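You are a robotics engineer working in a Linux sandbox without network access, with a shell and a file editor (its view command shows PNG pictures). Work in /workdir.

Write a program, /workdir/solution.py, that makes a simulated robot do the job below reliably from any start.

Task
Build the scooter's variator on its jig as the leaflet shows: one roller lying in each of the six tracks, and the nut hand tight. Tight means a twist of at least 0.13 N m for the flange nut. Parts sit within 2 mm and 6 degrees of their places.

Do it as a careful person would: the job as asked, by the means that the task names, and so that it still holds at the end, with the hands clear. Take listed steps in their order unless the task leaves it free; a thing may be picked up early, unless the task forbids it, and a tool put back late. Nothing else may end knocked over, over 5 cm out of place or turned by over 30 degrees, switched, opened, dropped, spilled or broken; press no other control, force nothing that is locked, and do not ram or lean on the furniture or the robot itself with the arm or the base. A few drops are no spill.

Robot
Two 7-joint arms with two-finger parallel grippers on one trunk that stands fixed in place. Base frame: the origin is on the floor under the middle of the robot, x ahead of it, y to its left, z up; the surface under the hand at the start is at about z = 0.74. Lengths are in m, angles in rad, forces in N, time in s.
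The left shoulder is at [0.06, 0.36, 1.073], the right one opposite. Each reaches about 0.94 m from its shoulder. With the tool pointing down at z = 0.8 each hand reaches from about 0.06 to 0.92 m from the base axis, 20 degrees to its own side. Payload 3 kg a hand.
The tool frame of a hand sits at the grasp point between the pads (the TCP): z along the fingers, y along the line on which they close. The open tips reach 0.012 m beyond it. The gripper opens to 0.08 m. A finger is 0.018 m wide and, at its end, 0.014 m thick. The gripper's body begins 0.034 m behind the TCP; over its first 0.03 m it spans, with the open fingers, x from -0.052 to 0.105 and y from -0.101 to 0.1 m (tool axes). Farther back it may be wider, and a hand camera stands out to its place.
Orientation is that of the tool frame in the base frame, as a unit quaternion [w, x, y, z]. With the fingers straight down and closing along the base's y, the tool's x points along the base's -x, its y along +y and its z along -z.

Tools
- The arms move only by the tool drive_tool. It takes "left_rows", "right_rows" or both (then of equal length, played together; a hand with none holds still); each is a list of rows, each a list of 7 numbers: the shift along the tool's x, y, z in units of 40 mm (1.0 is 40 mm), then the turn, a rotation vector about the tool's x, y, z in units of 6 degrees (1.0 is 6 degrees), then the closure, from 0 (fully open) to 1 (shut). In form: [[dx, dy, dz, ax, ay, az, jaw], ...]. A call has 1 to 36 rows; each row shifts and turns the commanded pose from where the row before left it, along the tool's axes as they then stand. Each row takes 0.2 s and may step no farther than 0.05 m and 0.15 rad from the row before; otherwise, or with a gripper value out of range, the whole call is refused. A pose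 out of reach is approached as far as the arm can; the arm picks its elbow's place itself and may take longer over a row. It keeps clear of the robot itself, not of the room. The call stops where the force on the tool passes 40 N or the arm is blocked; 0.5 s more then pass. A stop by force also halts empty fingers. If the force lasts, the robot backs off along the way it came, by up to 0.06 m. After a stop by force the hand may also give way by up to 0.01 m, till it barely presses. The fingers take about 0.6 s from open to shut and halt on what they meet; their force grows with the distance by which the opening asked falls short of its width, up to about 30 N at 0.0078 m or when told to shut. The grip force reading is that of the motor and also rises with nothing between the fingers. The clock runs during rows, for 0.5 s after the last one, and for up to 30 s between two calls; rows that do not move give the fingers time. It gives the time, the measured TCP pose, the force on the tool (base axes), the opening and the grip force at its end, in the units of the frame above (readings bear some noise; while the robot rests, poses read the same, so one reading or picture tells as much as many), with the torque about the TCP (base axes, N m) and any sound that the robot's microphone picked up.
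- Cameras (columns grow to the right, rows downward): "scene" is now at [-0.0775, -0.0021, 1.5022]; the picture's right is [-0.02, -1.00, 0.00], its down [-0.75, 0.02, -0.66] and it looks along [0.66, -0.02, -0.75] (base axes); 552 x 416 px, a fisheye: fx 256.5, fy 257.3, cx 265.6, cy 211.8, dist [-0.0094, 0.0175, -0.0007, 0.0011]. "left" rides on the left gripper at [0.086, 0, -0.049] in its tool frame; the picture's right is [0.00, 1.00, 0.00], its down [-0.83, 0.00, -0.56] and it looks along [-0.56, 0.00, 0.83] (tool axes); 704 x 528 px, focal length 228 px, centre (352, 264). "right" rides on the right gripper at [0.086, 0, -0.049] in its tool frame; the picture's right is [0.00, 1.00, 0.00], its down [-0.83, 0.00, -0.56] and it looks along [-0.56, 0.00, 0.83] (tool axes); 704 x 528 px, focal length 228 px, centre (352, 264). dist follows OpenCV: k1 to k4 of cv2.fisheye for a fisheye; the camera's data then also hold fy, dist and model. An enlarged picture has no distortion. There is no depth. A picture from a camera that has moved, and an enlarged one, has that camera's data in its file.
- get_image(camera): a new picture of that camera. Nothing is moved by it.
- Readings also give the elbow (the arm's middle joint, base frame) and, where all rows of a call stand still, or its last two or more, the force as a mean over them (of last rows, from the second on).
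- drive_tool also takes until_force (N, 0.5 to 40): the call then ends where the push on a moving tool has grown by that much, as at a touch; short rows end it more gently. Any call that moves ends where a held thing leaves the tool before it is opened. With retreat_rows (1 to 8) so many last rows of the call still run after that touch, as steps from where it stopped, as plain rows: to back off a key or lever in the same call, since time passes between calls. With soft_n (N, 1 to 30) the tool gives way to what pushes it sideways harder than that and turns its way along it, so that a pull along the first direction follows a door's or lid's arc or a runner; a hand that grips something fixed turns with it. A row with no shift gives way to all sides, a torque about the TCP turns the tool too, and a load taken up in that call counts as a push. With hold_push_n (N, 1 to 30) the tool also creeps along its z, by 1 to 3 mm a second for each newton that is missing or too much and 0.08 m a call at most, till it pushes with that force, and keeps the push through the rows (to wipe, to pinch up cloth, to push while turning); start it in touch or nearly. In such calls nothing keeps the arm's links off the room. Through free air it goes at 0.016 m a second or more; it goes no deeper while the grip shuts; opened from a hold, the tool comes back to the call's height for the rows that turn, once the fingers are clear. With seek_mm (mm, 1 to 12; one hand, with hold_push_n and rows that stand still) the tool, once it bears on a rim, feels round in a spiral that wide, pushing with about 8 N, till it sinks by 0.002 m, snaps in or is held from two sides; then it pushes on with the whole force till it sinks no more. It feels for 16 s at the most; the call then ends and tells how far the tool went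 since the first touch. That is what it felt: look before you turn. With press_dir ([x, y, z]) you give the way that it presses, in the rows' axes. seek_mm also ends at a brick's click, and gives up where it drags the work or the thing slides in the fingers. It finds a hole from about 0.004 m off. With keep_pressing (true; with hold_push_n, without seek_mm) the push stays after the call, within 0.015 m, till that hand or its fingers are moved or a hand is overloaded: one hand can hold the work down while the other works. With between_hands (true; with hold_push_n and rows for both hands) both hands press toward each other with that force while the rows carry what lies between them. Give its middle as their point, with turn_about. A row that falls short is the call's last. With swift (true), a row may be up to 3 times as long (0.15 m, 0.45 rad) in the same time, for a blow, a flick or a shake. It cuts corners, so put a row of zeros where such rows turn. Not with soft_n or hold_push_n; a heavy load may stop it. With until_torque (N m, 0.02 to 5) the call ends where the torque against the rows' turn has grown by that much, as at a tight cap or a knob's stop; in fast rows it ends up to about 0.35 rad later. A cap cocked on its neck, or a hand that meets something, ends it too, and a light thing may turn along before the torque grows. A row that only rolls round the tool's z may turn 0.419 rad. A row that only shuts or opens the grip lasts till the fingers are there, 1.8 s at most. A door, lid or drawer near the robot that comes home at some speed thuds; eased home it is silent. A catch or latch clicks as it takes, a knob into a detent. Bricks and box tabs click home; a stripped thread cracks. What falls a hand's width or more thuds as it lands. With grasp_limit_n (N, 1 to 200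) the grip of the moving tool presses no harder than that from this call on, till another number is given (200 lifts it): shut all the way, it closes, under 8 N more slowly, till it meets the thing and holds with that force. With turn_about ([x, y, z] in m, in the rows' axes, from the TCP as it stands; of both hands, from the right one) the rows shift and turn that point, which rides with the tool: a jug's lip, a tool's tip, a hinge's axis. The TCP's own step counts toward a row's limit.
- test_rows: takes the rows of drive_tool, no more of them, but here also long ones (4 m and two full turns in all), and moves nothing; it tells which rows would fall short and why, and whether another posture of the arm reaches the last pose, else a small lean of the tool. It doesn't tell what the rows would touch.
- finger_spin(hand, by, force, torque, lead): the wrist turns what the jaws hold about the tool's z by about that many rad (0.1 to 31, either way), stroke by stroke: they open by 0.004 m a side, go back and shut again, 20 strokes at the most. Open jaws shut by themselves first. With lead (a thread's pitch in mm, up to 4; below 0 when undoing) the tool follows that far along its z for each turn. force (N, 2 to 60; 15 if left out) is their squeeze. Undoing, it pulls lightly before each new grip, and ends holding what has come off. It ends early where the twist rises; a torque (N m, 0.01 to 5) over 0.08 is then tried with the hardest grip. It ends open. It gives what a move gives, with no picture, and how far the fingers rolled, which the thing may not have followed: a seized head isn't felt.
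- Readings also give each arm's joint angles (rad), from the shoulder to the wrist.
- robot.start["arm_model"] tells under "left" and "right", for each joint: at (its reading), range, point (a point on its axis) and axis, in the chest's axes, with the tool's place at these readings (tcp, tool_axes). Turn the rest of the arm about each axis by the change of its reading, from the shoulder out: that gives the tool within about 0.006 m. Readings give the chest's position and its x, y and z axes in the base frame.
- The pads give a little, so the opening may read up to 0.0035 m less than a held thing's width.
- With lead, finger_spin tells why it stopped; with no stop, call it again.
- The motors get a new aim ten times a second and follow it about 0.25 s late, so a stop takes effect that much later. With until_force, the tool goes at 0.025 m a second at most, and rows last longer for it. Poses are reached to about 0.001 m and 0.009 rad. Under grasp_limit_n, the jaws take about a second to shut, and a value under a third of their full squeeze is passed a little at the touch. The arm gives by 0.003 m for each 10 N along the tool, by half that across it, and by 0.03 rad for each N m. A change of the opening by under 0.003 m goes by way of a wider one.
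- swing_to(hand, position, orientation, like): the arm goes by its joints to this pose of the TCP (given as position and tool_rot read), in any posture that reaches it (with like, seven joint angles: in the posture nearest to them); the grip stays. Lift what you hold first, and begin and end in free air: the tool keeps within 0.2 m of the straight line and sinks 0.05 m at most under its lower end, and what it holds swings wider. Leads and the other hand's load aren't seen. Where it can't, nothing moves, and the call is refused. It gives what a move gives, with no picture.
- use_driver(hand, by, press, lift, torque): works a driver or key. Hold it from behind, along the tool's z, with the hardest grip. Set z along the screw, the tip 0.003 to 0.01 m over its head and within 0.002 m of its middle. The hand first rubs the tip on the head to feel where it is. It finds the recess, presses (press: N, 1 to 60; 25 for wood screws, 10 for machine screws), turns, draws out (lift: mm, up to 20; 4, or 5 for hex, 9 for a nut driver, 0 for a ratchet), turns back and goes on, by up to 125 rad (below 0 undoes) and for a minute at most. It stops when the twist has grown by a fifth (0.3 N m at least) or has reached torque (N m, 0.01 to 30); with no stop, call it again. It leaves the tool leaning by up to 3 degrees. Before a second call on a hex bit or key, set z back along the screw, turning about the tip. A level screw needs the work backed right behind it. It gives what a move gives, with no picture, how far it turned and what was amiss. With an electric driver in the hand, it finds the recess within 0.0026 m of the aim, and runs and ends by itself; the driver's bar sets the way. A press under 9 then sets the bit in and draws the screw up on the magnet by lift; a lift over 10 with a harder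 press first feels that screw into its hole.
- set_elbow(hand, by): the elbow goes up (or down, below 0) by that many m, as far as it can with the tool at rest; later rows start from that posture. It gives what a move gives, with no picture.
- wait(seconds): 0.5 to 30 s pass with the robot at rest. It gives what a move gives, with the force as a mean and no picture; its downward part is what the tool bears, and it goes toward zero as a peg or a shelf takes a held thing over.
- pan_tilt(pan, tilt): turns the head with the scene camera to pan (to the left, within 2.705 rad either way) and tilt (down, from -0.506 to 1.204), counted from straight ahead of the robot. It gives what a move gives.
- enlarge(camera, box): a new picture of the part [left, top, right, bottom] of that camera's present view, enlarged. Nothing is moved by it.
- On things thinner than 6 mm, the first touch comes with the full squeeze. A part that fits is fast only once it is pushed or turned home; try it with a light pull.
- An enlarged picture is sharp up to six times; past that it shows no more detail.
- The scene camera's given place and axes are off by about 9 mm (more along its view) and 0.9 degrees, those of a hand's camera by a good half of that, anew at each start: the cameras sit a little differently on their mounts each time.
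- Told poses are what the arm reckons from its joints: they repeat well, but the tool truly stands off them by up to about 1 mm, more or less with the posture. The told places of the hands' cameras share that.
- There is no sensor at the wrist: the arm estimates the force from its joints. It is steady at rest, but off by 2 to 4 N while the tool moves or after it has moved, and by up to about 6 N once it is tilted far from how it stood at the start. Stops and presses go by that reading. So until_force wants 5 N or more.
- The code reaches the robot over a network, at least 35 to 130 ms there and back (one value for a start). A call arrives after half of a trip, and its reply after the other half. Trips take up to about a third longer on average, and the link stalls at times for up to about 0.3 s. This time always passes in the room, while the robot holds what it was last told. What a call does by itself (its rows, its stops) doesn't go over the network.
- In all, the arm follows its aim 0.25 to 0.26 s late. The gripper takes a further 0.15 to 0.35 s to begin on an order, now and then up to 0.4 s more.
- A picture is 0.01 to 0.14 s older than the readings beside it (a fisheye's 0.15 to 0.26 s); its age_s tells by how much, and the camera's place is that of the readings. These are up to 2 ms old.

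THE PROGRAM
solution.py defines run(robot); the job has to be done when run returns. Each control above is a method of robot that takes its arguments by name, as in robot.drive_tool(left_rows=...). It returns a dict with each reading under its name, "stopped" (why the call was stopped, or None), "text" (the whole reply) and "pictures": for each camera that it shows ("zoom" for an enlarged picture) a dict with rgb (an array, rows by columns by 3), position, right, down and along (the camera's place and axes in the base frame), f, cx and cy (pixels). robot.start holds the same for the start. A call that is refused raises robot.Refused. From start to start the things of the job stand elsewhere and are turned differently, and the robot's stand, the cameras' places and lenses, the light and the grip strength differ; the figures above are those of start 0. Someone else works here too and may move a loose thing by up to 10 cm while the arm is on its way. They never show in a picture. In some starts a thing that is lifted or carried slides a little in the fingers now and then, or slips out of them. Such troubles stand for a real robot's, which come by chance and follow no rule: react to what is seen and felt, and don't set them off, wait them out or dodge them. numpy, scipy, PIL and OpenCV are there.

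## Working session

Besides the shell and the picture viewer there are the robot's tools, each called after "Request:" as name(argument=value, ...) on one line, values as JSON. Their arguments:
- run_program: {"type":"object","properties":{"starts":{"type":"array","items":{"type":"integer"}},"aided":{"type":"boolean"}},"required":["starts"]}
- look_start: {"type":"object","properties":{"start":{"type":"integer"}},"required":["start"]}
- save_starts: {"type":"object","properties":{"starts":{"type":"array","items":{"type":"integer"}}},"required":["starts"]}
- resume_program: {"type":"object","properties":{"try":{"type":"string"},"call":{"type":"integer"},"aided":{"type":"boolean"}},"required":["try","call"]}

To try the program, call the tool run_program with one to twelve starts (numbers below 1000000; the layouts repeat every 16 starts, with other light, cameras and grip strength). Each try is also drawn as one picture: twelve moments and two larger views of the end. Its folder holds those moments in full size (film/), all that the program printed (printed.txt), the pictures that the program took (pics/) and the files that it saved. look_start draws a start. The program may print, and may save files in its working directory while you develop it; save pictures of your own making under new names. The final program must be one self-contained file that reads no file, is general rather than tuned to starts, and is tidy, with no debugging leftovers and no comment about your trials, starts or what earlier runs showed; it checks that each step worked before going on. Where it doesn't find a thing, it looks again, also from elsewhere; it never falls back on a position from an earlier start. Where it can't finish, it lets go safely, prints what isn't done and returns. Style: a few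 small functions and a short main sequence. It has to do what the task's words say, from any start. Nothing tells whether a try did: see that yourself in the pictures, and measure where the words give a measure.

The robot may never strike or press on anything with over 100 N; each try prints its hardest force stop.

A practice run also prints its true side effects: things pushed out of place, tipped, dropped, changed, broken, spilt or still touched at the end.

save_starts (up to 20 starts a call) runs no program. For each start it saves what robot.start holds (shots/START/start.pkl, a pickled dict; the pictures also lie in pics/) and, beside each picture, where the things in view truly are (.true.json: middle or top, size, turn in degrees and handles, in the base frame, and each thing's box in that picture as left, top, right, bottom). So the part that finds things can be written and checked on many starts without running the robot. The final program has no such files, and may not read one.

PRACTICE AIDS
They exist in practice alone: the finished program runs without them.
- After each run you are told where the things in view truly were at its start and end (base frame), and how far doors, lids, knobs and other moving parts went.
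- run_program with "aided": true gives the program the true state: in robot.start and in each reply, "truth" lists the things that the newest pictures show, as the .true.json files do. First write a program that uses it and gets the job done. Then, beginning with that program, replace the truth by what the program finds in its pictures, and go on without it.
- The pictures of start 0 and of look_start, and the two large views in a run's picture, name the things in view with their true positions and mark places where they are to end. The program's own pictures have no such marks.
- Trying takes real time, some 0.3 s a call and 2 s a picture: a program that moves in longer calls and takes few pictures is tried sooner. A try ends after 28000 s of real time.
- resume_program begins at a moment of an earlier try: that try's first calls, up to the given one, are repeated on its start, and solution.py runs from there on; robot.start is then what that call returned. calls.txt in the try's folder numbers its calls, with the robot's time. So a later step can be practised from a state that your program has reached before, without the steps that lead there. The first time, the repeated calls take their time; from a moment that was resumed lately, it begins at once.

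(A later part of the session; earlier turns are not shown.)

Request:
run_program(starts=[112,113,114,115,116,117,118,121,122,124,125,126])

```text
start 112: the program ran to its end; ended at 1743 s after 1099 calls; force stops 0; side effects: va roller0 on the floor; picture: runs/036_start112/film.png
truly, at the start (base frame, m): dark shim middle [0.554, 0.353, 0.763], turned -86.0 degrees; steel sleeve middle [0.658, 0.434, 0.754], turned 30.0 degrees; sliding sheave middle [0.656, 0.33, 0.771], turned -86.0 degrees; ramp plate middle [0.661, 0.195, 0.77], turned -86.0 degrees; bright washer middle [0.563, 0.224, 0.763], turned -86.0 degrees; roller weight middle [0.511, -0.388, 0.748], turned 154.0 degrees; roller weight middle [0.524, -0.195, 0.748], turned -29.0 degrees; roller weight middle [0.606, -0.306, 0.76], turned 102.0 degrees; roller weight middle [0.739, -0.196, 0.76], turned 149.0 degrees; roller weight middle [0.52, -0.35, 0.748], turned 170.0 degrees; roller weight middle [0.706, -0.304, 0.76], turned 156.0 degrees; guide bush middle [0.564, -0.299, 0.759], turned 157.0 degrees; guide bush middle [0.671, -0.122, 0.747], turned -77.0 degrees; guide bush middle [0.551, -0.096, 0.747], turned 28.0 degrees; flange nut middle [0.614, 0.061, 0.747], turned -14.0 degrees; sheave board middle [0.621, 0.258, 0.753], turned -86.0 degrees
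truly, at the end (base frame, m): dark shim middle [0.715, -0.009, 0.788], turned 42.0 degrees; steel sleeve middle [0.715, -0.009, 0.803], turned -86.0 degrees; sliding sheave middle [0.715, -0.009, 0.808], turned 154.0 degrees; ramp plate middle [0.661, 0.195, 0.77], turned -86.0 degrees; bright washer middle [0.563, 0.224, 0.763], turned -86.0 degrees; roller weight middle [0.713, 0.013, 0.807], turned 93.0 degrees; roller weight middle [0.697, -0.02, 0.807], turned -146.0 degrees; roller weight middle [0.734, -0.018, 0.807], turned 154.0 degrees; roller weight middle [0.717, -0.03, 0.807], turned -86.0 degrees; guide bush middle [0.564, -0.299, 0.759], turned 157.0 degrees; guide bush middle [0.671, -0.122, 0.747], turned -77.0 degrees; guide bush middle [0.551, -0.096, 0.747], turned 28.0 degrees; flange nut middle [0.614, 0.061, 0.747], turned -14.0 degrees; roller board middle [0.64, -0.285, 0.749], turned -90.0 degrees; sheave board middle [0.621, 0.258, 0.753], turned -86.0 degrees
sim 1743 real 2716 cpu 167 nudge-shim [250 Setback: the roller does not go into its track.] [338 Setback: the roller does not go into its track.] [440 Setback: the roller does not go into its track.] [444 Setback: the roller has slipped out of the fingers.] [607 Setback: the roller does not go into its track.] [611 Setback: the roller has slipped out of the fingers.] [746 Setback: the roller does not go into its track.] stage-roller [1003 Setback: no roller is to be seen.] [1101 Setback: no roller is to be seen.] [1200 Setback: no roller is to be seen.] [1299 Setback: no roller is to be seen.] turn turn [1439 Setback: no roller is to be seen.] [1541 Setback: no roller is to be seen.] [1640 Setback: no roller is to be seen.] [1740 Setback: no roller is to be seen.] [1740 Not done: the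 nut is not tight; parts not built in: roller (1), ramp plate (1), guide bush (3), bright washer ]

start 113: the program ran to its end; ended at 2105 s after 1109 calls; force stops 0; side effects: none; picture: runs/036_start113/film.png
truly, at the start (base frame, m): dark shim middle [0.63, 0.365, 0.763], turned -90.0 degrees; steel sleeve middle [0.733, 0.404, 0.766], turned 103.0 degrees; sliding sheave middle [0.73, 0.335, 0.772], turned -90.0 degrees; ramp plate middle [0.726, 0.2, 0.771], turned -90.0 degrees; bright washer middle [0.63, 0.235, 0.763], turned -90.0 degrees; roller weight middle [0.644, -0.29, 0.76], turned 129.0 degrees; roller weight middle [0.72, -0.257, 0.76], turned 50.0 degrees; roller weight middle [0.617, -0.44, 0.746], turned 150.0 degrees; roller weight middle [0.579, -0.274, 0.746], turned -98.0 degrees; roller weight middle [0.571, -0.29, 0.746], turned -118.0 degrees; roller weight middle [0.807, -0.167, 0.748], turned 134.0 degrees; guide bush middle [0.628, 0.002, 0.747], turned -99.0 degrees; guide bush middle [0.692, -0.171, 0.759], turned -84.0 degrees; guide bush middle [0.638, -0.051, 0.747], turned 93.0 degrees; flange nut middle [0.57, 0.18, 0.747], turned -168.0 degrees; roller board middle [0.69, -0.285, 0.749], turned -90.0 degrees
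truly, at the end (base frame, m): dark shim middle [0.765, -0.01, 0.788], turned -157.0 degrees; steel sleeve middle [0.765, -0.01, 0.803], turned -32.0 degrees; sliding sheave middle [0.764, -0.01, 0.808], turned -93.0 degrees; ramp plate middle [0.767, -0.007, 0.823], turned 146.0 degrees; bright washer middle [0.765, -0.01, 0.831], turned 73.0 degrees; roller weight middle [0.763, -0.032, 0.807], turned -93.0 degrees; roller weight middle [0.783, 0.0, 0.807], turned 27.0 degrees; roller weight middle [0.782, -0.022, 0.807], turned 147.0 degrees; roller weight middle [0.766, 0.011, 0.807], turned 87.0 degrees; roller weight middle [0.746, 0.002, 0.807], turned 147.0 degrees; roller weight middle [0.745, -0.02, 0.807], turned 27.0 degrees; guide bush middle [0.731, -0.008, 0.821], turned -136.0 degrees; guide bush middle [0.782, 0.017, 0.821], turned 67.0 degrees; guide bush middle [0.779, -0.04, 0.821], turned -150.0 degrees; flange nut middle [0.765, -0.01, 0.839], turned 158.0 degrees; roller board middle [0.69, -0.285, 0.749], turned -90.0 degrees
sim 2105 real 3409 cpu 189 nudge-shim nudge-sleeve [269 Setback: the roller does not go into its track.] [354 Setback: the roller does not go into its track.] [451 Setback: the roller does not go into its track.] [504 Setback: the right hand was stopped: out of reach.] [608 Setback: the roller does not go into its track.] [708 Setback: the roller does not go into its track.] [807 Setback: the roller does not go into its track.] [943 Setback: the roller does not go into its track.] stage-roller stage-roller [1118 Setback: the right hand was stopped: out of reach.] stage-roller [1248 Setback: the roller does not go into its track.] [1346 Setback: the roller does not go into its track.] turn shove stage-roller stage-roller turn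 stage-roller turn turn turn

start 114: the program ran to its end; ended at 1732 s after 918 calls; force stops 0; side effects: none; picture: runs/036_start114/film.png
truly, at the start (base frame, m): dark shim middle [0.61, 0.309, 0.763], turned -90.0 degrees; steel sleeve middle [0.597, 0.409, 0.754], turned 156.0 degrees; sliding sheave middle [0.719, 0.38, 0.762], turned 174.0 degrees; ramp plate middle [0.706, 0.143, 0.77], turned -90.0 degrees; bright washer middle [0.61, 0.179, 0.763], turned -90.0 degrees; roller weight middle [0.569, -0.274, 0.748], turned -99.0 degrees; roller weight middle [0.611, -0.372, 0.76], turned -1.0 degrees; roller weight middle [0.828, -0.228, 0.748], turned -70.0 degrees; roller weight middle [0.586, -0.516, 0.748], turned -88.0 degrees; roller weight middle [0.714, -0.219, 0.76], turned -133.0 degrees; roller weight middle [0.562, -0.228, 0.748], turned -131.0 degrees; guide bush middle [0.696, -0.289, 0.759], turned -88.0 degrees; guide bush middle [0.544, -0.395, 0.747], turned -165.0 degrees; guide bush middle [0.74, -0.185, 0.747], turned -3.0 degrees; flange nut middle [0.819, 0.115, 0.747], turned -79.0 degrees; roller board middle [0.69, -0.335, 0.749], turned -90.0 degrees
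truly, at the end (base frame, m): dark shim middle [0.765, -0.059, 0.788], turned 171.0 degrees; steel sleeve middle [0.765, -0.06, 0.803], turned 49.0 degrees; sliding sheave middle [0.765, -0.06, 0.808], turned 150.0 degrees; ramp plate middle [0.761, -0.06, 0.823], turned -91.0 degrees; bright washer middle [0.765, -0.06, 0.831], turned -105.0 degrees; roller weight middle [0.746, -0.049, 0.807], turned -31.0 degrees; roller weight middle [0.783, -0.071, 0.807], turned 149.0 degrees; roller weight middle [0.765, -0.039, 0.807], turned 90.0 degrees; roller weight middle [0.765, -0.082, 0.807], turned -90.0 degrees; roller weight middle [0.783, -0.049, 0.807], turned 30.0 degrees; roller weight middle [0.746, -0.071, 0.807], turned 31.0 degrees; guide bush middle [0.781, -0.089, 0.821], turned 52.0 degrees; guide bush middle [0.782, -0.032, 0.821], turned 5.0 degrees; guide bush middle [0.732, -0.06, 0.821], turned -9.0 degrees; flange nut middle [0.765, -0.06, 0.839], turned 87.0 degrees; roller board middle [0.69, -0.335, 0.749], turned -90.0 degrees
sim 1732 real 3051 cpu 174 nudge-shim turn [443 Setback: the roller does not go into its track.] [526 Setback: the roller does not go into its track.] [636 Setback: the roller does not go into its track.] [729 Setback: the roller does not go into its track.] [822 Setback: the roller does not go into its track.] [916 Setback: the roller does not go into its track.] turn turn stage-roller [1193 Setback: something is in the way of the fingers at the guide bush.] stage-bush stage-bush stage-bush stage-bush stage-bush stage-bush stage-bush [1383 Setback: the guide bush could not be brought into a good grip.] stage-bush nudge-bush turn stage-nut

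start 115: the program ran to its end; ended at 1564 s after 436 calls; force stops 0; side effects: none; picture: runs/036_start115/film.png
truly, at the start (base frame, m): dark shim middle [0.68, 0.365, 0.763], turned -90.0 degrees; steel sleeve middle [0.75, 0.433, 0.754], turned -23.0 degrees; sliding sheave middle [0.78, 0.335, 0.772], turned -90.0 degrees; ramp plate middle [0.776, 0.2, 0.771], turned -90.0 degrees; bright washer middle [0.68, 0.235, 0.763], turned -90.0 degrees; roller weight middle [0.679, -0.454, 0.748], turned -125.0 degrees; roller weight middle [0.656, -0.396, 0.76], turned 80.0 degrees; roller weight middle [0.675, -0.171, 0.76], turned 37.0 degrees; roller weight middle [0.768, -0.153, 0.76], turned -26.0 degrees; roller weight middle [0.632, -0.434, 0.748], turned 179.0 degrees; roller weight middle [0.609, -0.287, 0.748], turned -120.0 degrees; guide bush middle [0.714, -0.247, 0.759], turned 178.0 degrees; guide bush middle [0.705, -0.119, 0.747], turned -148.0 degrees; guide bush middle [0.712, -0.299, 0.759], turned -13.0 degrees; flange nut middle [0.599, 0.095, 0.747], turned -168.0 degrees; sheave board middle [0.74, 0.265, 0.753], turned -90.0 degrees
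truly, at the end (base frame, m): dark shim middle [0.815, -0.01, 0.788], turned -147.0 degrees; steel sleeve middle [0.815, -0.009, 0.803], turned 5.0 degrees; sliding sheave middle [0.683, -0.092, 0.761], turned -32.0 degrees; ramp plate middle [0.776, 0.2, 0.771], turned -90.0 degrees; bright washer middle [0.68, 0.235, 0.763], turned -90.0 degrees; roller weight middle [0.842, -0.285, 0.76], turned 56.0 degrees; roller weight middle [0.657, -0.075, 0.759], turned 114.0 degrees; roller weight middle [0.665, -0.101, 0.763], turned -75.0 degrees; roller weight middle [0.682, -0.113, 0.762], turned -93.0 degrees; roller weight middle [0.702, -0.103, 0.763], turned 148.0 degrees; roller weight middle [0.651, -0.089, 0.764], turned -123.0 degrees; guide bush middle [0.714, -0.247, 0.759], turned 178.0 degrees; guide bush middle [0.7, -0.137, 0.749], turned -157.0 degrees; guide bush middle [0.712, -0.299, 0.759], turned -13.0 degrees; flange nut middle [0.599, 0.095, 0.747], turned -168.0 degrees
sim 1564 real 2556 cpu 851 [222 Setback: the roller has slipped out of the fingers.] stage-roller turn stage-roller stage-roller turn stage-roller [617 Setback: the right hand was stopped: out of reach.] [697 Setback: something is in the way of the fingers at the roller.] stage-roller stage-roller stage-roller [846 Setback: something is in the way of the fingers at the roller.] stage-roller stage-roller [952 Setback: something is in the way of the fingers at the roller.] stage-roller stage-roller [1194 Setback: something is in the way of the fingers at the roller.] stage-roller [1264 Setback: something is in the way of the fingers at the roller.] stage-roller [1462 Setback: the roller could not be brought into a good grip.] [1557 Setback: something is in the way of the fingers at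 the roller.] [1557 Not done: the nut is not tight; parts not built in: roller (6), ramp plate (1), guide bush (3), bright washer ]

start 116: the program ran to its end; ended at 2462 s after 1390 calls; force stops 0; side effects: none; picture: runs/036_start116/film.png
truly, at the start (base frame, m): dark shim middle [0.68, 0.415, 0.763], turned -90.0 degrees; steel sleeve middle [0.618, 0.254, 0.754], turned 94.0 degrees; sliding sheave middle [0.76, 0.488, 0.762], turned -100.0 degrees; ramp plate middle [0.776, 0.25, 0.771], turned -90.0 degrees; bright washer middle [0.68, 0.285, 0.763], turned -90.0 degrees; roller weight middle [0.756, -0.41, 0.748], turned -109.0 degrees; roller weight middle [0.604, -0.093, 0.748], turned 36.0 degrees; roller weight middle [0.771, -0.372, 0.76], turned -8.0 degrees; roller weight middle [0.658, -0.133, 0.76], turned -46.0 degrees; roller weight middle [0.658, -0.023, 0.748], turned 7.0 degrees; roller weight middle [0.713, -0.08, 0.748], turned -18.0 degrees; guide bush middle [0.595, -0.257, 0.747], turned 14.0 degrees; guide bush middle [0.711, -0.118, 0.759], turned -140.0 degrees; guide bush middle [0.791, -0.06, 0.747], turned -172.0 degrees; flange nut middle [0.61, -0.012, 0.747], turned 0.0 degrees; sheave board middle [0.74, 0.315, 0.753], turned -90.0 degrees
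truly, at the end (base frame, m): dark shim middle [0.815, 0.041, 0.788], turned -161.0 degrees; steel sleeve middle [0.815, 0.04, 0.803], turned -84.0 degrees; sliding sheave middle [0.815, 0.041, 0.808], turned 31.0 degrees; ramp plate middle [0.817, 0.037, 0.823], turned 30.0 degrees; bright washer middle [0.815, 0.04, 0.831], turned 164.0 degrees; roller weight middle [0.815, 0.062, 0.807], turned 91.0 degrees; roller weight middle [0.797, 0.03, 0.807], turned 30.0 degrees; roller weight middle [0.796, 0.051, 0.807], turned 151.0 degrees; roller weight middle [0.834, 0.052, 0.807], turned 32.0 degrees; roller weight middle [0.834, 0.03, 0.807], turned 150.0 degrees; guide bush middle [0.782, 0.041, 0.821], turned -28.0 degrees; guide bush middle [0.832, 0.012, 0.821], turned 61.0 degrees; guide bush middle [0.832, 0.07, 0.821], turned 71.0 degrees; flange nut middle [0.815, 0.04, 0.839], turned 172.0 degrees
sim 2462 real 4112 cpu 177 nudge-sleeve [252 Setback: the roller does not go into its track.] [379 Setback: the roller does not go into its track.] [478 Setback: the roller does not go into its track.] [579 Setback: the roller does not go into its track.] turn [698 Setback: the roller does not go into its track.] [797 Setback: the roller does not go into its track.] [898 Setback: the roller does not go into its track.] [998 Setback: the roller does not go into its track.] turn turn turn turn stage-roller [1314 Setback: the roller does not go into its track.] [1413 Setback: the roller does not go into its track.] [1512 Setback: the roller does not go into its track.] turn [1622 Setback: the roller does not go into its track.] turn stage-roller turn stage-bush stage-bush nudge-bush turn turn stage-bush stage-bush stage-bush turn

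start 117: the program ran to its end; ended at 775 s after 411 calls; force stops 0; side effects: none; picture: runs/036_start117/film.png
truly, at the start (base frame, m): dark shim middle [0.576, 0.369, 0.763], turned -95.0 degrees; steel sleeve middle [0.664, 0.109, 0.754], turned -98.0 degrees; sliding sheave middle [0.566, 0.456, 0.759], turned 163.0 degrees; ramp plate middle [0.658, 0.196, 0.77], turned -95.0 degrees; bright washer middle [0.565, 0.239, 0.763], turned -95.0 degrees; roller weight middle [0.618, -0.02, 0.748], turned -26.0 degrees; roller weight middle [0.548, -0.372, 0.76], turned -48.0 degrees; roller weight middle [0.648, -0.349, 0.76], turned 177.0 degrees; roller weight middle [0.75, -0.216, 0.748], turned -153.0 degrees; roller weight middle [0.507, -0.226, 0.748], turned 7.0 degrees; roller weight middle [0.71, -0.422, 0.76], turned 6.0 degrees; guide bush middle [0.493, -0.269, 0.747], turned 57.0 degrees; guide bush middle [0.499, -0.005, 0.747], turned -47.0 degrees; guide bush middle [0.507, -0.378, 0.747], turned -116.0 degrees; flange nut middle [0.705, 0.414, 0.75], turned 176.0 degrees; roller board middle [0.64, -0.285, 0.749], turned -90.0 degrees
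truly, at the end (base frame, m): dark shim middle [0.715, -0.01, 0.788], turned 133.0 degrees; steel sleeve middle [0.715, -0.01, 0.803], turned -81.0 degrees; sliding sheave middle [0.715, -0.01, 0.808], turned 158.0 degrees; ramp plate middle [0.658, 0.196, 0.77], turned -95.0 degrees; bright washer middle [0.565, 0.239, 0.763], turned -95.0 degrees; roller weight middle [0.712, 0.011, 0.807], turned 98.0 degrees; roller weight middle [0.718, -0.031, 0.807], turned -84.0 degrees; roller weight middle [0.695, -0.002, 0.807], turned -22.0 degrees; roller weight middle [0.75, -0.216, 0.748], turned -153.0 degrees; roller weight middle [0.735, -0.018, 0.807], turned -23.0 degrees; roller weight middle [0.699, -0.023, 0.807], turned -141.0 degrees; guide bush middle [0.493, -0.269, 0.747], turned 57.0 degrees; guide bush middle [0.499, -0.005, 0.747], turned -47.0 degrees; guide bush middle [0.507, -0.378, 0.747], turned -116.0 degrees; flange nut middle [0.705, 0.414, 0.75], turned 176.0 degrees; roller board middle [0.64, -0.285, 0.749], turned -90.0 degrees
sim 775 real 1226 cpu 125 [331 Setback: the roller does not go into its track.] stage-roller [503 Setback: the roller does not go into its track.] shove [584 Setback: there is no way to take hold of the roller.] shove [610 Setback: there is no way to take hold of the roller.] shove [636 Setback: there is no way to take hold of the roller.] shove [661 Setback: there is no way to take hold of the roller.] shove [686 Setback: there is no way to take hold of the roller.] shove [711 Setback: there is no way to take hold of the roller.] shove [736 Setback: there is no way to take hold of the roller.] shove [761 Setback: there is no way to take hold of the roller.] [761 Not done: the nut is not tight; parts not built in: roller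 (1), ramp plate (1), guide bush (3), bright washer ]

start 118: the program ran to its end; ended at 2051 s after 1158 calls; force stops 0; side effects: none; picture: runs/036_start118/film.png
truly, at the start (base frame, m): dark shim middle [0.68, 0.265, 0.763], turned -90.0 degrees; steel sleeve middle [0.679, 0.351, 0.754], turned -8.0 degrees; sliding sheave middle [0.762, 0.337, 0.762], turned -19.0 degrees; ramp plate middle [0.776, 0.1, 0.771], turned -90.0 degrees; bright washer middle [0.68, 0.135, 0.763], turned -90.0 degrees; roller weight middle [0.664, -0.052, 0.748], turned 28.0 degrees; roller weight middle [0.633, -0.551, 0.748], turned -121.0 degrees; roller weight middle [0.752, -0.339, 0.76], turned 46.0 degrees; roller weight middle [0.62, -0.243, 0.748], turned 170.0 degrees; roller weight middle [0.754, -0.488, 0.76], turned 177.0 degrees; roller weight middle [0.697, -0.212, 0.748], turned 133.0 degrees; guide bush middle [0.816, -0.261, 0.759], turned -36.0 degrees; guide bush middle [0.653, -0.093, 0.747], turned -109.0 degrees; guide bush middle [0.596, -0.492, 0.747], turned -73.0 degrees; flange nut middle [0.687, -0.13, 0.747], turned -167.0 degrees; sheave board middle [0.74, 0.165, 0.753], turned -90.0 degrees
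truly, at the end (base frame, m): dark shim middle [0.815, -0.11, 0.788], turned 4.0 degrees; steel sleeve middle [0.815, -0.11, 0.803], turned -50.0 degrees; sliding sheave middle [0.815, -0.11, 0.808], turned -89.0 degrees; ramp plate middle [0.817, -0.114, 0.823], turned 30.0 degrees; bright washer middle [0.815, -0.11, 0.831], turned -119.0 degrees; roller weight middle [0.816, -0.132, 0.807], turned -88.0 degrees; roller weight middle [0.833, -0.099, 0.807], turned 32.0 degrees; roller weight middle [0.797, -0.121, 0.807], turned 32.0 degrees; roller weight middle [0.796, -0.1, 0.807], turned 152.0 degrees; guide bush middle [0.832, -0.139, 0.821], turned 41.0 degrees; guide bush middle [0.782, -0.111, 0.821], turned -112.0 degrees; guide bush middle [0.831, -0.082, 0.821], turned 2.0 degrees; flange nut middle [0.815, -0.11, 0.839], turned -63.0 degrees; roller board middle [0.74, -0.385, 0.749], turned -90.0 degrees
sim 2051 real 3552 cpu 123 nudge-sleeve stage-sheave [373 Setback: the roller does not go into its track.] turn [486 Setback: the roller does not go into its track.] [587 Setback: the roller does not go into its track.] [685 Setback: the roller does not go into its track.] [775 Setback: the roller does not go into its track.] turn [937 Setback: the roller does not go into its track.] [979 Setback: the roller has slipped out of the fingers.] turn [1154 Setback: the roller does not go into its track.] turn stage-roller [1341 Setback: the roller does not go into its track.] turn [1466 Setback: the roller does not go into its track.] stage-plate [1616 Setback: the ramp plate has slipped out of the fingers.] nudge-plate nudge-bush turn turn turn nudge-bush turn

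start 121: the program ran to its end; ended at 864 s after 390 calls; force stops 0; side effects: none; picture: runs/036_start121/film.png
truly, at the start (base frame, m): dark shim middle [0.696, 0.377, 0.763], turned -91.0 degrees; steel sleeve middle [0.811, 0.291, 0.766], turned -14.0 degrees; sliding sheave middle [0.764, 0.463, 0.759], turned 168.0 degrees; ramp plate middle [0.79, 0.211, 0.77], turned -91.0 degrees; bright washer middle [0.695, 0.247, 0.763], turned -91.0 degrees; roller weight middle [0.871, -0.151, 0.76], turned -124.0 degrees; roller weight middle [0.714, -0.111, 0.748], turned 179.0 degrees; roller weight middle [0.842, -0.254, 0.76], turned -47.0 degrees; roller weight middle [0.831, -0.423, 0.76], turned -175.0 degrees; roller weight middle [0.764, -0.184, 0.76], turned -179.0 degrees; roller weight middle [0.647, -0.234, 0.748], turned 146.0 degrees; guide bush middle [0.738, -0.402, 0.759], turned -119.0 degrees; guide bush middle [0.648, -0.415, 0.747], turned 137.0 degrees; guide bush middle [0.763, -0.088, 0.747], turned 56.0 degrees; flange nut middle [0.69, 0.024, 0.747], turned 156.0 degrees; roller board middle [0.79, -0.285, 0.749], turned -90.0 degrees
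truly, at the end (base frame, m): dark shim middle [0.865, -0.01, 0.788], turned 13.0 degrees; steel sleeve middle [0.865, -0.01, 0.803], turned -53.0 degrees; sliding sheave middle [0.866, -0.01, 0.808], turned -23.0 degrees; ramp plate middle [0.79, 0.211, 0.77], turned -91.0 degrees; bright washer middle [0.695, 0.247, 0.763], turned -91.0 degrees; roller weight middle [0.871, -0.151, 0.76], turned -124.0 degrees; roller weight middle [0.883, 0.003, 0.807], turned -144.0 degrees; roller weight middle [0.869, -0.031, 0.807], turned -82.0 degrees; roller weight middle [0.848, -0.025, 0.811], turned -170.0 degrees; roller weight middle [0.864, 0.011, 0.807], turned -85.0 degrees; roller weight middle [0.886, -0.019, 0.807], turned 155.0 degrees; guide bush middle [0.738, -0.402, 0.759], turned -119.0 degrees; guide bush middle [0.648, -0.415, 0.747], turned 137.0 degrees; guide bush middle [0.763, -0.088, 0.747], turned 56.0 degrees; flange nut middle [0.69, 0.024, 0.747], turned 156.0 degrees
sim 864 real 1354 cpu 170 nudge-shim turn turn turn turn turn turn stage-roller stage-roller stage-roller stage-roller stage-roller stage-roller [668 Setback: the roller has slipped out of the fingers.] turn [733 Setback: the roller does not sit in its place.] shove [753 Setback: there is no way to take hold of the roller.] shove [774 Setback: there is no way to take hold of the roller.] shove [793 Setback: there is no way to take hold of the roller.] shove [814 Setback: there is no way to take hold of the roller.] shove [834 Setback: there is no way to take hold of the roller.] shove [854 Setback: there is no way to take hold of the roller.] [854 Not done: the nut is not tight; parts not built in: roller (2), ramp plate (1), guide bush (3), bright washer ]

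start 122: the program ran to its end; ended at 1281 s after 669 calls; force stops 0; side effects: none; picture: runs/036_start122/film.png
truly, at the start (base frame, m): dark shim middle [0.658, 0.253, 0.763], turned -90.0 degrees; steel sleeve middle [0.656, -0.039, 0.754], turned -22.0 degrees; sliding sheave middle [0.758, 0.222, 0.771], turned -90.0 degrees; ramp plate middle [0.753, 0.087, 0.77], turned -90.0 degrees; bright washer middle [0.657, 0.123, 0.763], turned -90.0 degrees; roller weight middle [0.628, -0.294, 0.746], turned -90.0 degrees; roller weight middle [0.861, -0.31, 0.748], turned 160.0 degrees; roller weight middle [0.758, -0.513, 0.76], turned -51.0 degrees; roller weight middle [0.821, -0.233, 0.748], turned 73.0 degrees; roller weight middle [0.669, -0.423, 0.76], turned -180.0 degrees; roller weight middle [0.601, -0.268, 0.748], turned -130.0 degrees; guide bush middle [0.898, -0.285, 0.747], turned 82.0 degrees; guide bush middle [0.716, -0.17, 0.747], turned -95.0 degrees; guide bush middle [0.626, -0.404, 0.747], turned 68.0 degrees; flange nut middle [0.635, -0.148, 0.747], turned -137.0 degrees; sheave board middle [0.718, 0.152, 0.753], turned -90.0 degrees
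truly, at the end (base frame, m): dark shim middle [0.815, -0.11, 0.788], turned -126.0 degrees; steel sleeve middle [0.815, -0.11, 0.803], turned 138.0 degrees; sliding sheave middle [0.816, -0.11, 0.808], turned 60.0 degrees; ramp plate middle [0.753, 0.087, 0.77], turned -90.0 degrees; bright washer middle [0.657, 0.123, 0.763], turned -90.0 degrees; roller weight middle [0.628, -0.294, 0.746], turned -90.0 degrees; roller weight middle [0.861, -0.31, 0.748], turned 160.0 degrees; roller weight middle [0.826, -0.129, 0.807], turned 121.0 degrees; roller weight middle [0.66, -0.063, 0.748], turned -148.0 degrees; roller weight middle [0.794, -0.11, 0.807], turned 0.0 degrees; roller weight middle [0.805, -0.129, 0.807], turned -120.0 degrees; guide bush middle [0.898, -0.285, 0.747], turned 82.0 degrees; guide bush middle [0.716, -0.17, 0.747], turned -95.0 degrees; guide bush middle [0.626, -0.404, 0.747], turned 68.0 degrees; flange nut middle [0.635, -0.148, 0.747], turned -137.0 degrees; roller board middle [0.74, -0.385, 0.749], turned -90.0 degrees
sim 1281 real 1930 cpu 98 stage-sheave [291 Setback: the roller does not go into its track.] [381 Setback: the roller does not go into its track.] [498 Setback: the roller has shifted in the fingers.] [588 Setback: the roller does not go into its track.] [645 Setback: the roller has shifted in the fingers.] turn [811 Setback: the right hand was stopped: out of reach.] [903 Setback: the roller does not go into its track.] [958 Setback: the roller has shifted in the fingers.] [1056 Setback: the roller does not go into its track.] [1109 Setback: the right hand was stopped: out of reach.] [1110 Setback: the robot refused a call: it found no way there; nothing moved.] [1212 Setback: the roller does not go into its track.]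 [1266 Setback: the roller has shifted in the fingers.] [1266 Not done: the nut is not tight; parts not built in: roller (3), ramp plate (1), guide bush (3), bright washer ]

start 124: the program ran to its end; ended at 1454 s after 851 calls; force stops 0; side effects: none; picture: runs/036_start124/film.png
truly, at the start (base frame, m): dark shim middle [0.68, 0.215, 0.763], turned -90.0 degrees; steel sleeve middle [0.782, 0.269, 0.754], turned -88.0 degrees; sliding sheave middle [0.78, 0.185, 0.772], turned -90.0 degrees; ramp plate middle [0.776, 0.05, 0.771], turned -90.0 degrees; bright washer middle [0.68, 0.085, 0.763], turned -90.0 degrees; roller weight middle [0.731, -0.482, 0.76], turned 103.0 degrees; roller weight middle [0.668, -0.206, 0.748], turned 142.0 degrees; roller weight middle [0.723, -0.4, 0.76], turned -105.0 degrees; roller weight middle [0.632, -0.377, 0.76], turned 99.0 degrees; roller weight middle [0.714, -0.292, 0.76], turned -40.0 degrees; roller weight middle [0.636, -0.545, 0.76], turned 136.0 degrees; guide bush middle [0.702, -0.167, 0.747], turned 65.0 degrees; guide bush middle [0.788, -0.421, 0.759], turned -25.0 degrees; guide bush middle [0.75, -0.446, 0.759], turned 78.0 degrees; flange nut middle [0.611, 0.166, 0.747], turned -61.0 degrees; roller board middle [0.716, -0.431, 0.749], turned -92.0 degrees
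truly, at the end (base frame, m): dark shim middle [0.815, -0.16, 0.788], turned -31.0 degrees; steel sleeve middle [0.815, -0.159, 0.803], turned 140.0 degrees; sliding sheave middle [0.815, -0.159, 0.808], turned 32.0 degrees; ramp plate middle [0.817, -0.156, 0.823], turned 152.0 degrees; bright washer middle [0.815, -0.159, 0.831], turned -91.0 degrees; roller weight middle [0.814, -0.138, 0.807], turned 93.0 degrees; roller weight middle [0.796, -0.149, 0.807], turned -28.0 degrees; roller weight middle [0.797, -0.17, 0.807], turned 32.0 degrees; roller weight middle [0.833, -0.148, 0.807], turned 31.0 degrees; roller weight middle [0.816, -0.181, 0.807], turned -87.0 degrees; guide bush middle [0.832, -0.187, 0.821], turned -110.0 degrees; guide bush middle [0.831, -0.13, 0.821], turned 4.0 degrees; guide bush middle [0.782, -0.16, 0.821], turned 98.0 degrees; flange nut middle [0.815, -0.16, 0.839], turned -88.0 degrees; roller board middle [0.716, -0.431, 0.749], turned -92.0 degrees
sim 1454 real 2648 cpu 99 nudge-shim stage-sleeve stage-sheave turn [450 Setback: the roller does not go into its track.] [532 Setback: the roller does not go into its track.] [625 Setback: the roller does not go into its track.] [714 Setback: the roller does not go into its track.] [794 Setback: the roller does not go into its track.] [877 Setback: the roller does not go into its track.] turn turn [1109 Setback: the right hand was stopped: out of reach.] turn

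start 125: the program ran to its end; ended at 1660 s after 944 calls; force stops 1, the hardest at 40 N; side effects: none; picture: runs/036_start125/film.png
truly, at the start (base frame, m): dark shim middle [0.73, 0.265, 0.763], turned -90.0 degrees; steel sleeve middle [0.66, 0.147, 0.75], turned -93.0 degrees; sliding sheave middle [0.735, 0.362, 0.759], turned -124.0 degrees; ramp plate middle [0.826, 0.1, 0.771], turned -90.0 degrees; bright washer middle [0.73, 0.135, 0.763], turned -90.0 degrees; roller weight middle [0.658, -0.518, 0.748], turned -18.0 degrees; roller weight middle [0.68, -0.372, 0.748], turned 67.0 degrees; roller weight middle [0.851, -0.36, 0.76], turned 134.0 degrees; roller weight middle [0.66, -0.115, 0.748], turned -47.0 degrees; roller weight middle [0.751, -0.446, 0.76], turned -167.0 degrees; roller weight middle [0.754, -0.203, 0.748], turned -13.0 degrees; guide bush middle [0.798, -0.505, 0.759], turned 25.0 degrees; guide bush middle [0.758, -0.498, 0.759], turned -63.0 degrees; guide bush middle [0.723, -0.168, 0.747], turned 120.0 degrees; flange nut middle [0.776, 0.2, 0.759], turned -112.0 degrees
truly, at the end (base frame, m): dark shim middle [0.866, -0.11, 0.788], turned 0.0 degrees; steel sleeve middle [0.865, -0.11, 0.803], turned -163.0 degrees; sliding sheave middle [0.866, -0.11, 0.808], turned -13.0 degrees; ramp plate middle [0.826, 0.1, 0.771], turned -90.0 degrees; bright washer middle [0.73, 0.135, 0.763], turned -90.0 degrees; roller weight middle [0.681, -0.032, 0.748], turned 30.0 degrees; roller weight middle [0.68, -0.372, 0.748], turned 67.0 degrees; roller weight middle [0.851, -0.36, 0.76], turned 134.0 degrees; roller weight middle [0.681, -0.125, 0.748], turned 31.0 degrees; roller weight middle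 [0.872, -0.131, 0.807], turned -76.0 degrees; roller weight middle [0.851, -0.126, 0.807], turned -135.0 degrees; guide bush middle [0.798, -0.505, 0.759], turned 25.0 degrees; guide bush middle [0.758, -0.498, 0.759], turned -63.0 degrees; guide bush middle [0.723, -0.168, 0.747], turned 120.0 degrees; flange nut middle [0.776, 0.2, 0.759], turned -112.0 degrees
sim 1660 real 2670 cpu 112 stage-shim shove nudge-shim stage-sheave [425 Setback: the roller does not go into its track.] [517 Setback: the roller does not go into its track.] [610 Setback: the roller does not go into its track.] [696 Setback: the roller does not go into its track.] [796 Setback: the roller does not go into its track.] [896 Setback: the roller does not go into its track.] [951 Setback: the right hand was stopped: out of reach.] turn [1132 Setback: the roller does not go into its track.] [1228 Setback: the roller does not go into its track.] [1313 Setback: the roller does not go into its track.] [1367 Setback: the right hand was stopped: out of reach.] [1368 Setback: the robot refused a call: it found no way there; nothing moved.] [1473 Setback: the roller does not go into its track.] [1570 Setback: the roller does not go into its track.] turn [1639 Setback: the right hand was stopped: out of reach.] [1639 Not done: the nut is not tight; parts not built in: roller (4), ramp plate (1), guide bush (3), bright washer ]

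start 126: the program ran to its end; ended at 1051 s after 581 calls; force stops 0; side effects: none; picture: runs/036_start126/film.png
truly, at the start (base frame, m): dark shim middle [0.58, 0.215, 0.763], turned -90.0 degrees; steel sleeve middle [0.519, -0.011, 0.754], turned -166.0 degrees; sliding sheave middle [0.68, 0.185, 0.772], turned -90.0 degrees; ramp plate middle [0.676, 0.05, 0.771], turned -90.0 degrees; bright washer middle [0.58, 0.085, 0.763], turned -90.0 degrees; roller weight middle [0.527, -0.523, 0.746], turned -112.0 degrees; roller weight middle [0.758, -0.284, 0.748], turned -106.0 degrees; roller weight middle [0.727, -0.49, 0.76], turned -143.0 degrees; roller weight middle [0.501, -0.396, 0.748], turned -147.0 degrees; roller weight middle [0.503, -0.254, 0.748], turned -122.0 degrees; roller weight middle [0.574, -0.394, 0.76], turned -36.0 degrees; guide bush middle [0.668, -0.316, 0.759], turned 166.0 degrees; guide bush middle [0.512, -0.314, 0.747], turned 60.0 degrees; guide bush middle [0.718, -0.605, 0.747], turned -11.0 degrees; flange nut middle [0.768, -0.026, 0.747], turned -132.0 degrees; sheave board middle [0.64, 0.115, 0.753], turned -90.0 degrees
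truly, at the end (base frame, m): dark shim middle [0.715, -0.16, 0.788], turned 104.0 degrees; steel sleeve middle [0.715, -0.16, 0.803], turned -148.0 degrees; sliding sheave middle [0.715, -0.16, 0.808], turned 152.0 degrees; ramp plate middle [0.711, -0.16, 0.823], turned -89.0 degrees; bright washer middle [0.715, -0.16, 0.831], turned -50.0 degrees; roller weight middle [0.716, -0.182, 0.807], turned 91.0 degrees; roller weight middle [0.734, -0.17, 0.807], turned 152.0 degrees; guide bush middle [0.731, -0.131, 0.821], turned 173.0 degrees; guide bush middle [0.682, -0.161, 0.821], turned 77.0 degrees; guide bush middle [0.732, -0.188, 0.821], turned -40.0 degrees; flange nut middle [0.715, -0.16, 0.839], turned 29.0 degrees; roller board middle [0.64, -0.435, 0.749], turned -90.0 degrees
sim 1051 real 1829 cpu 100 [196 Setback: the fingers missed the roller.] [266 Setback: the roller has shifted in the fingers.] [348 Setback: the roller does not go into its track.] [397 Setback: the roller has slipped out of the fingers.] [521 Setback: the roller does not go into its track.] stage-roller stage-roller stage-roller nudge-bush nudge-bush
```

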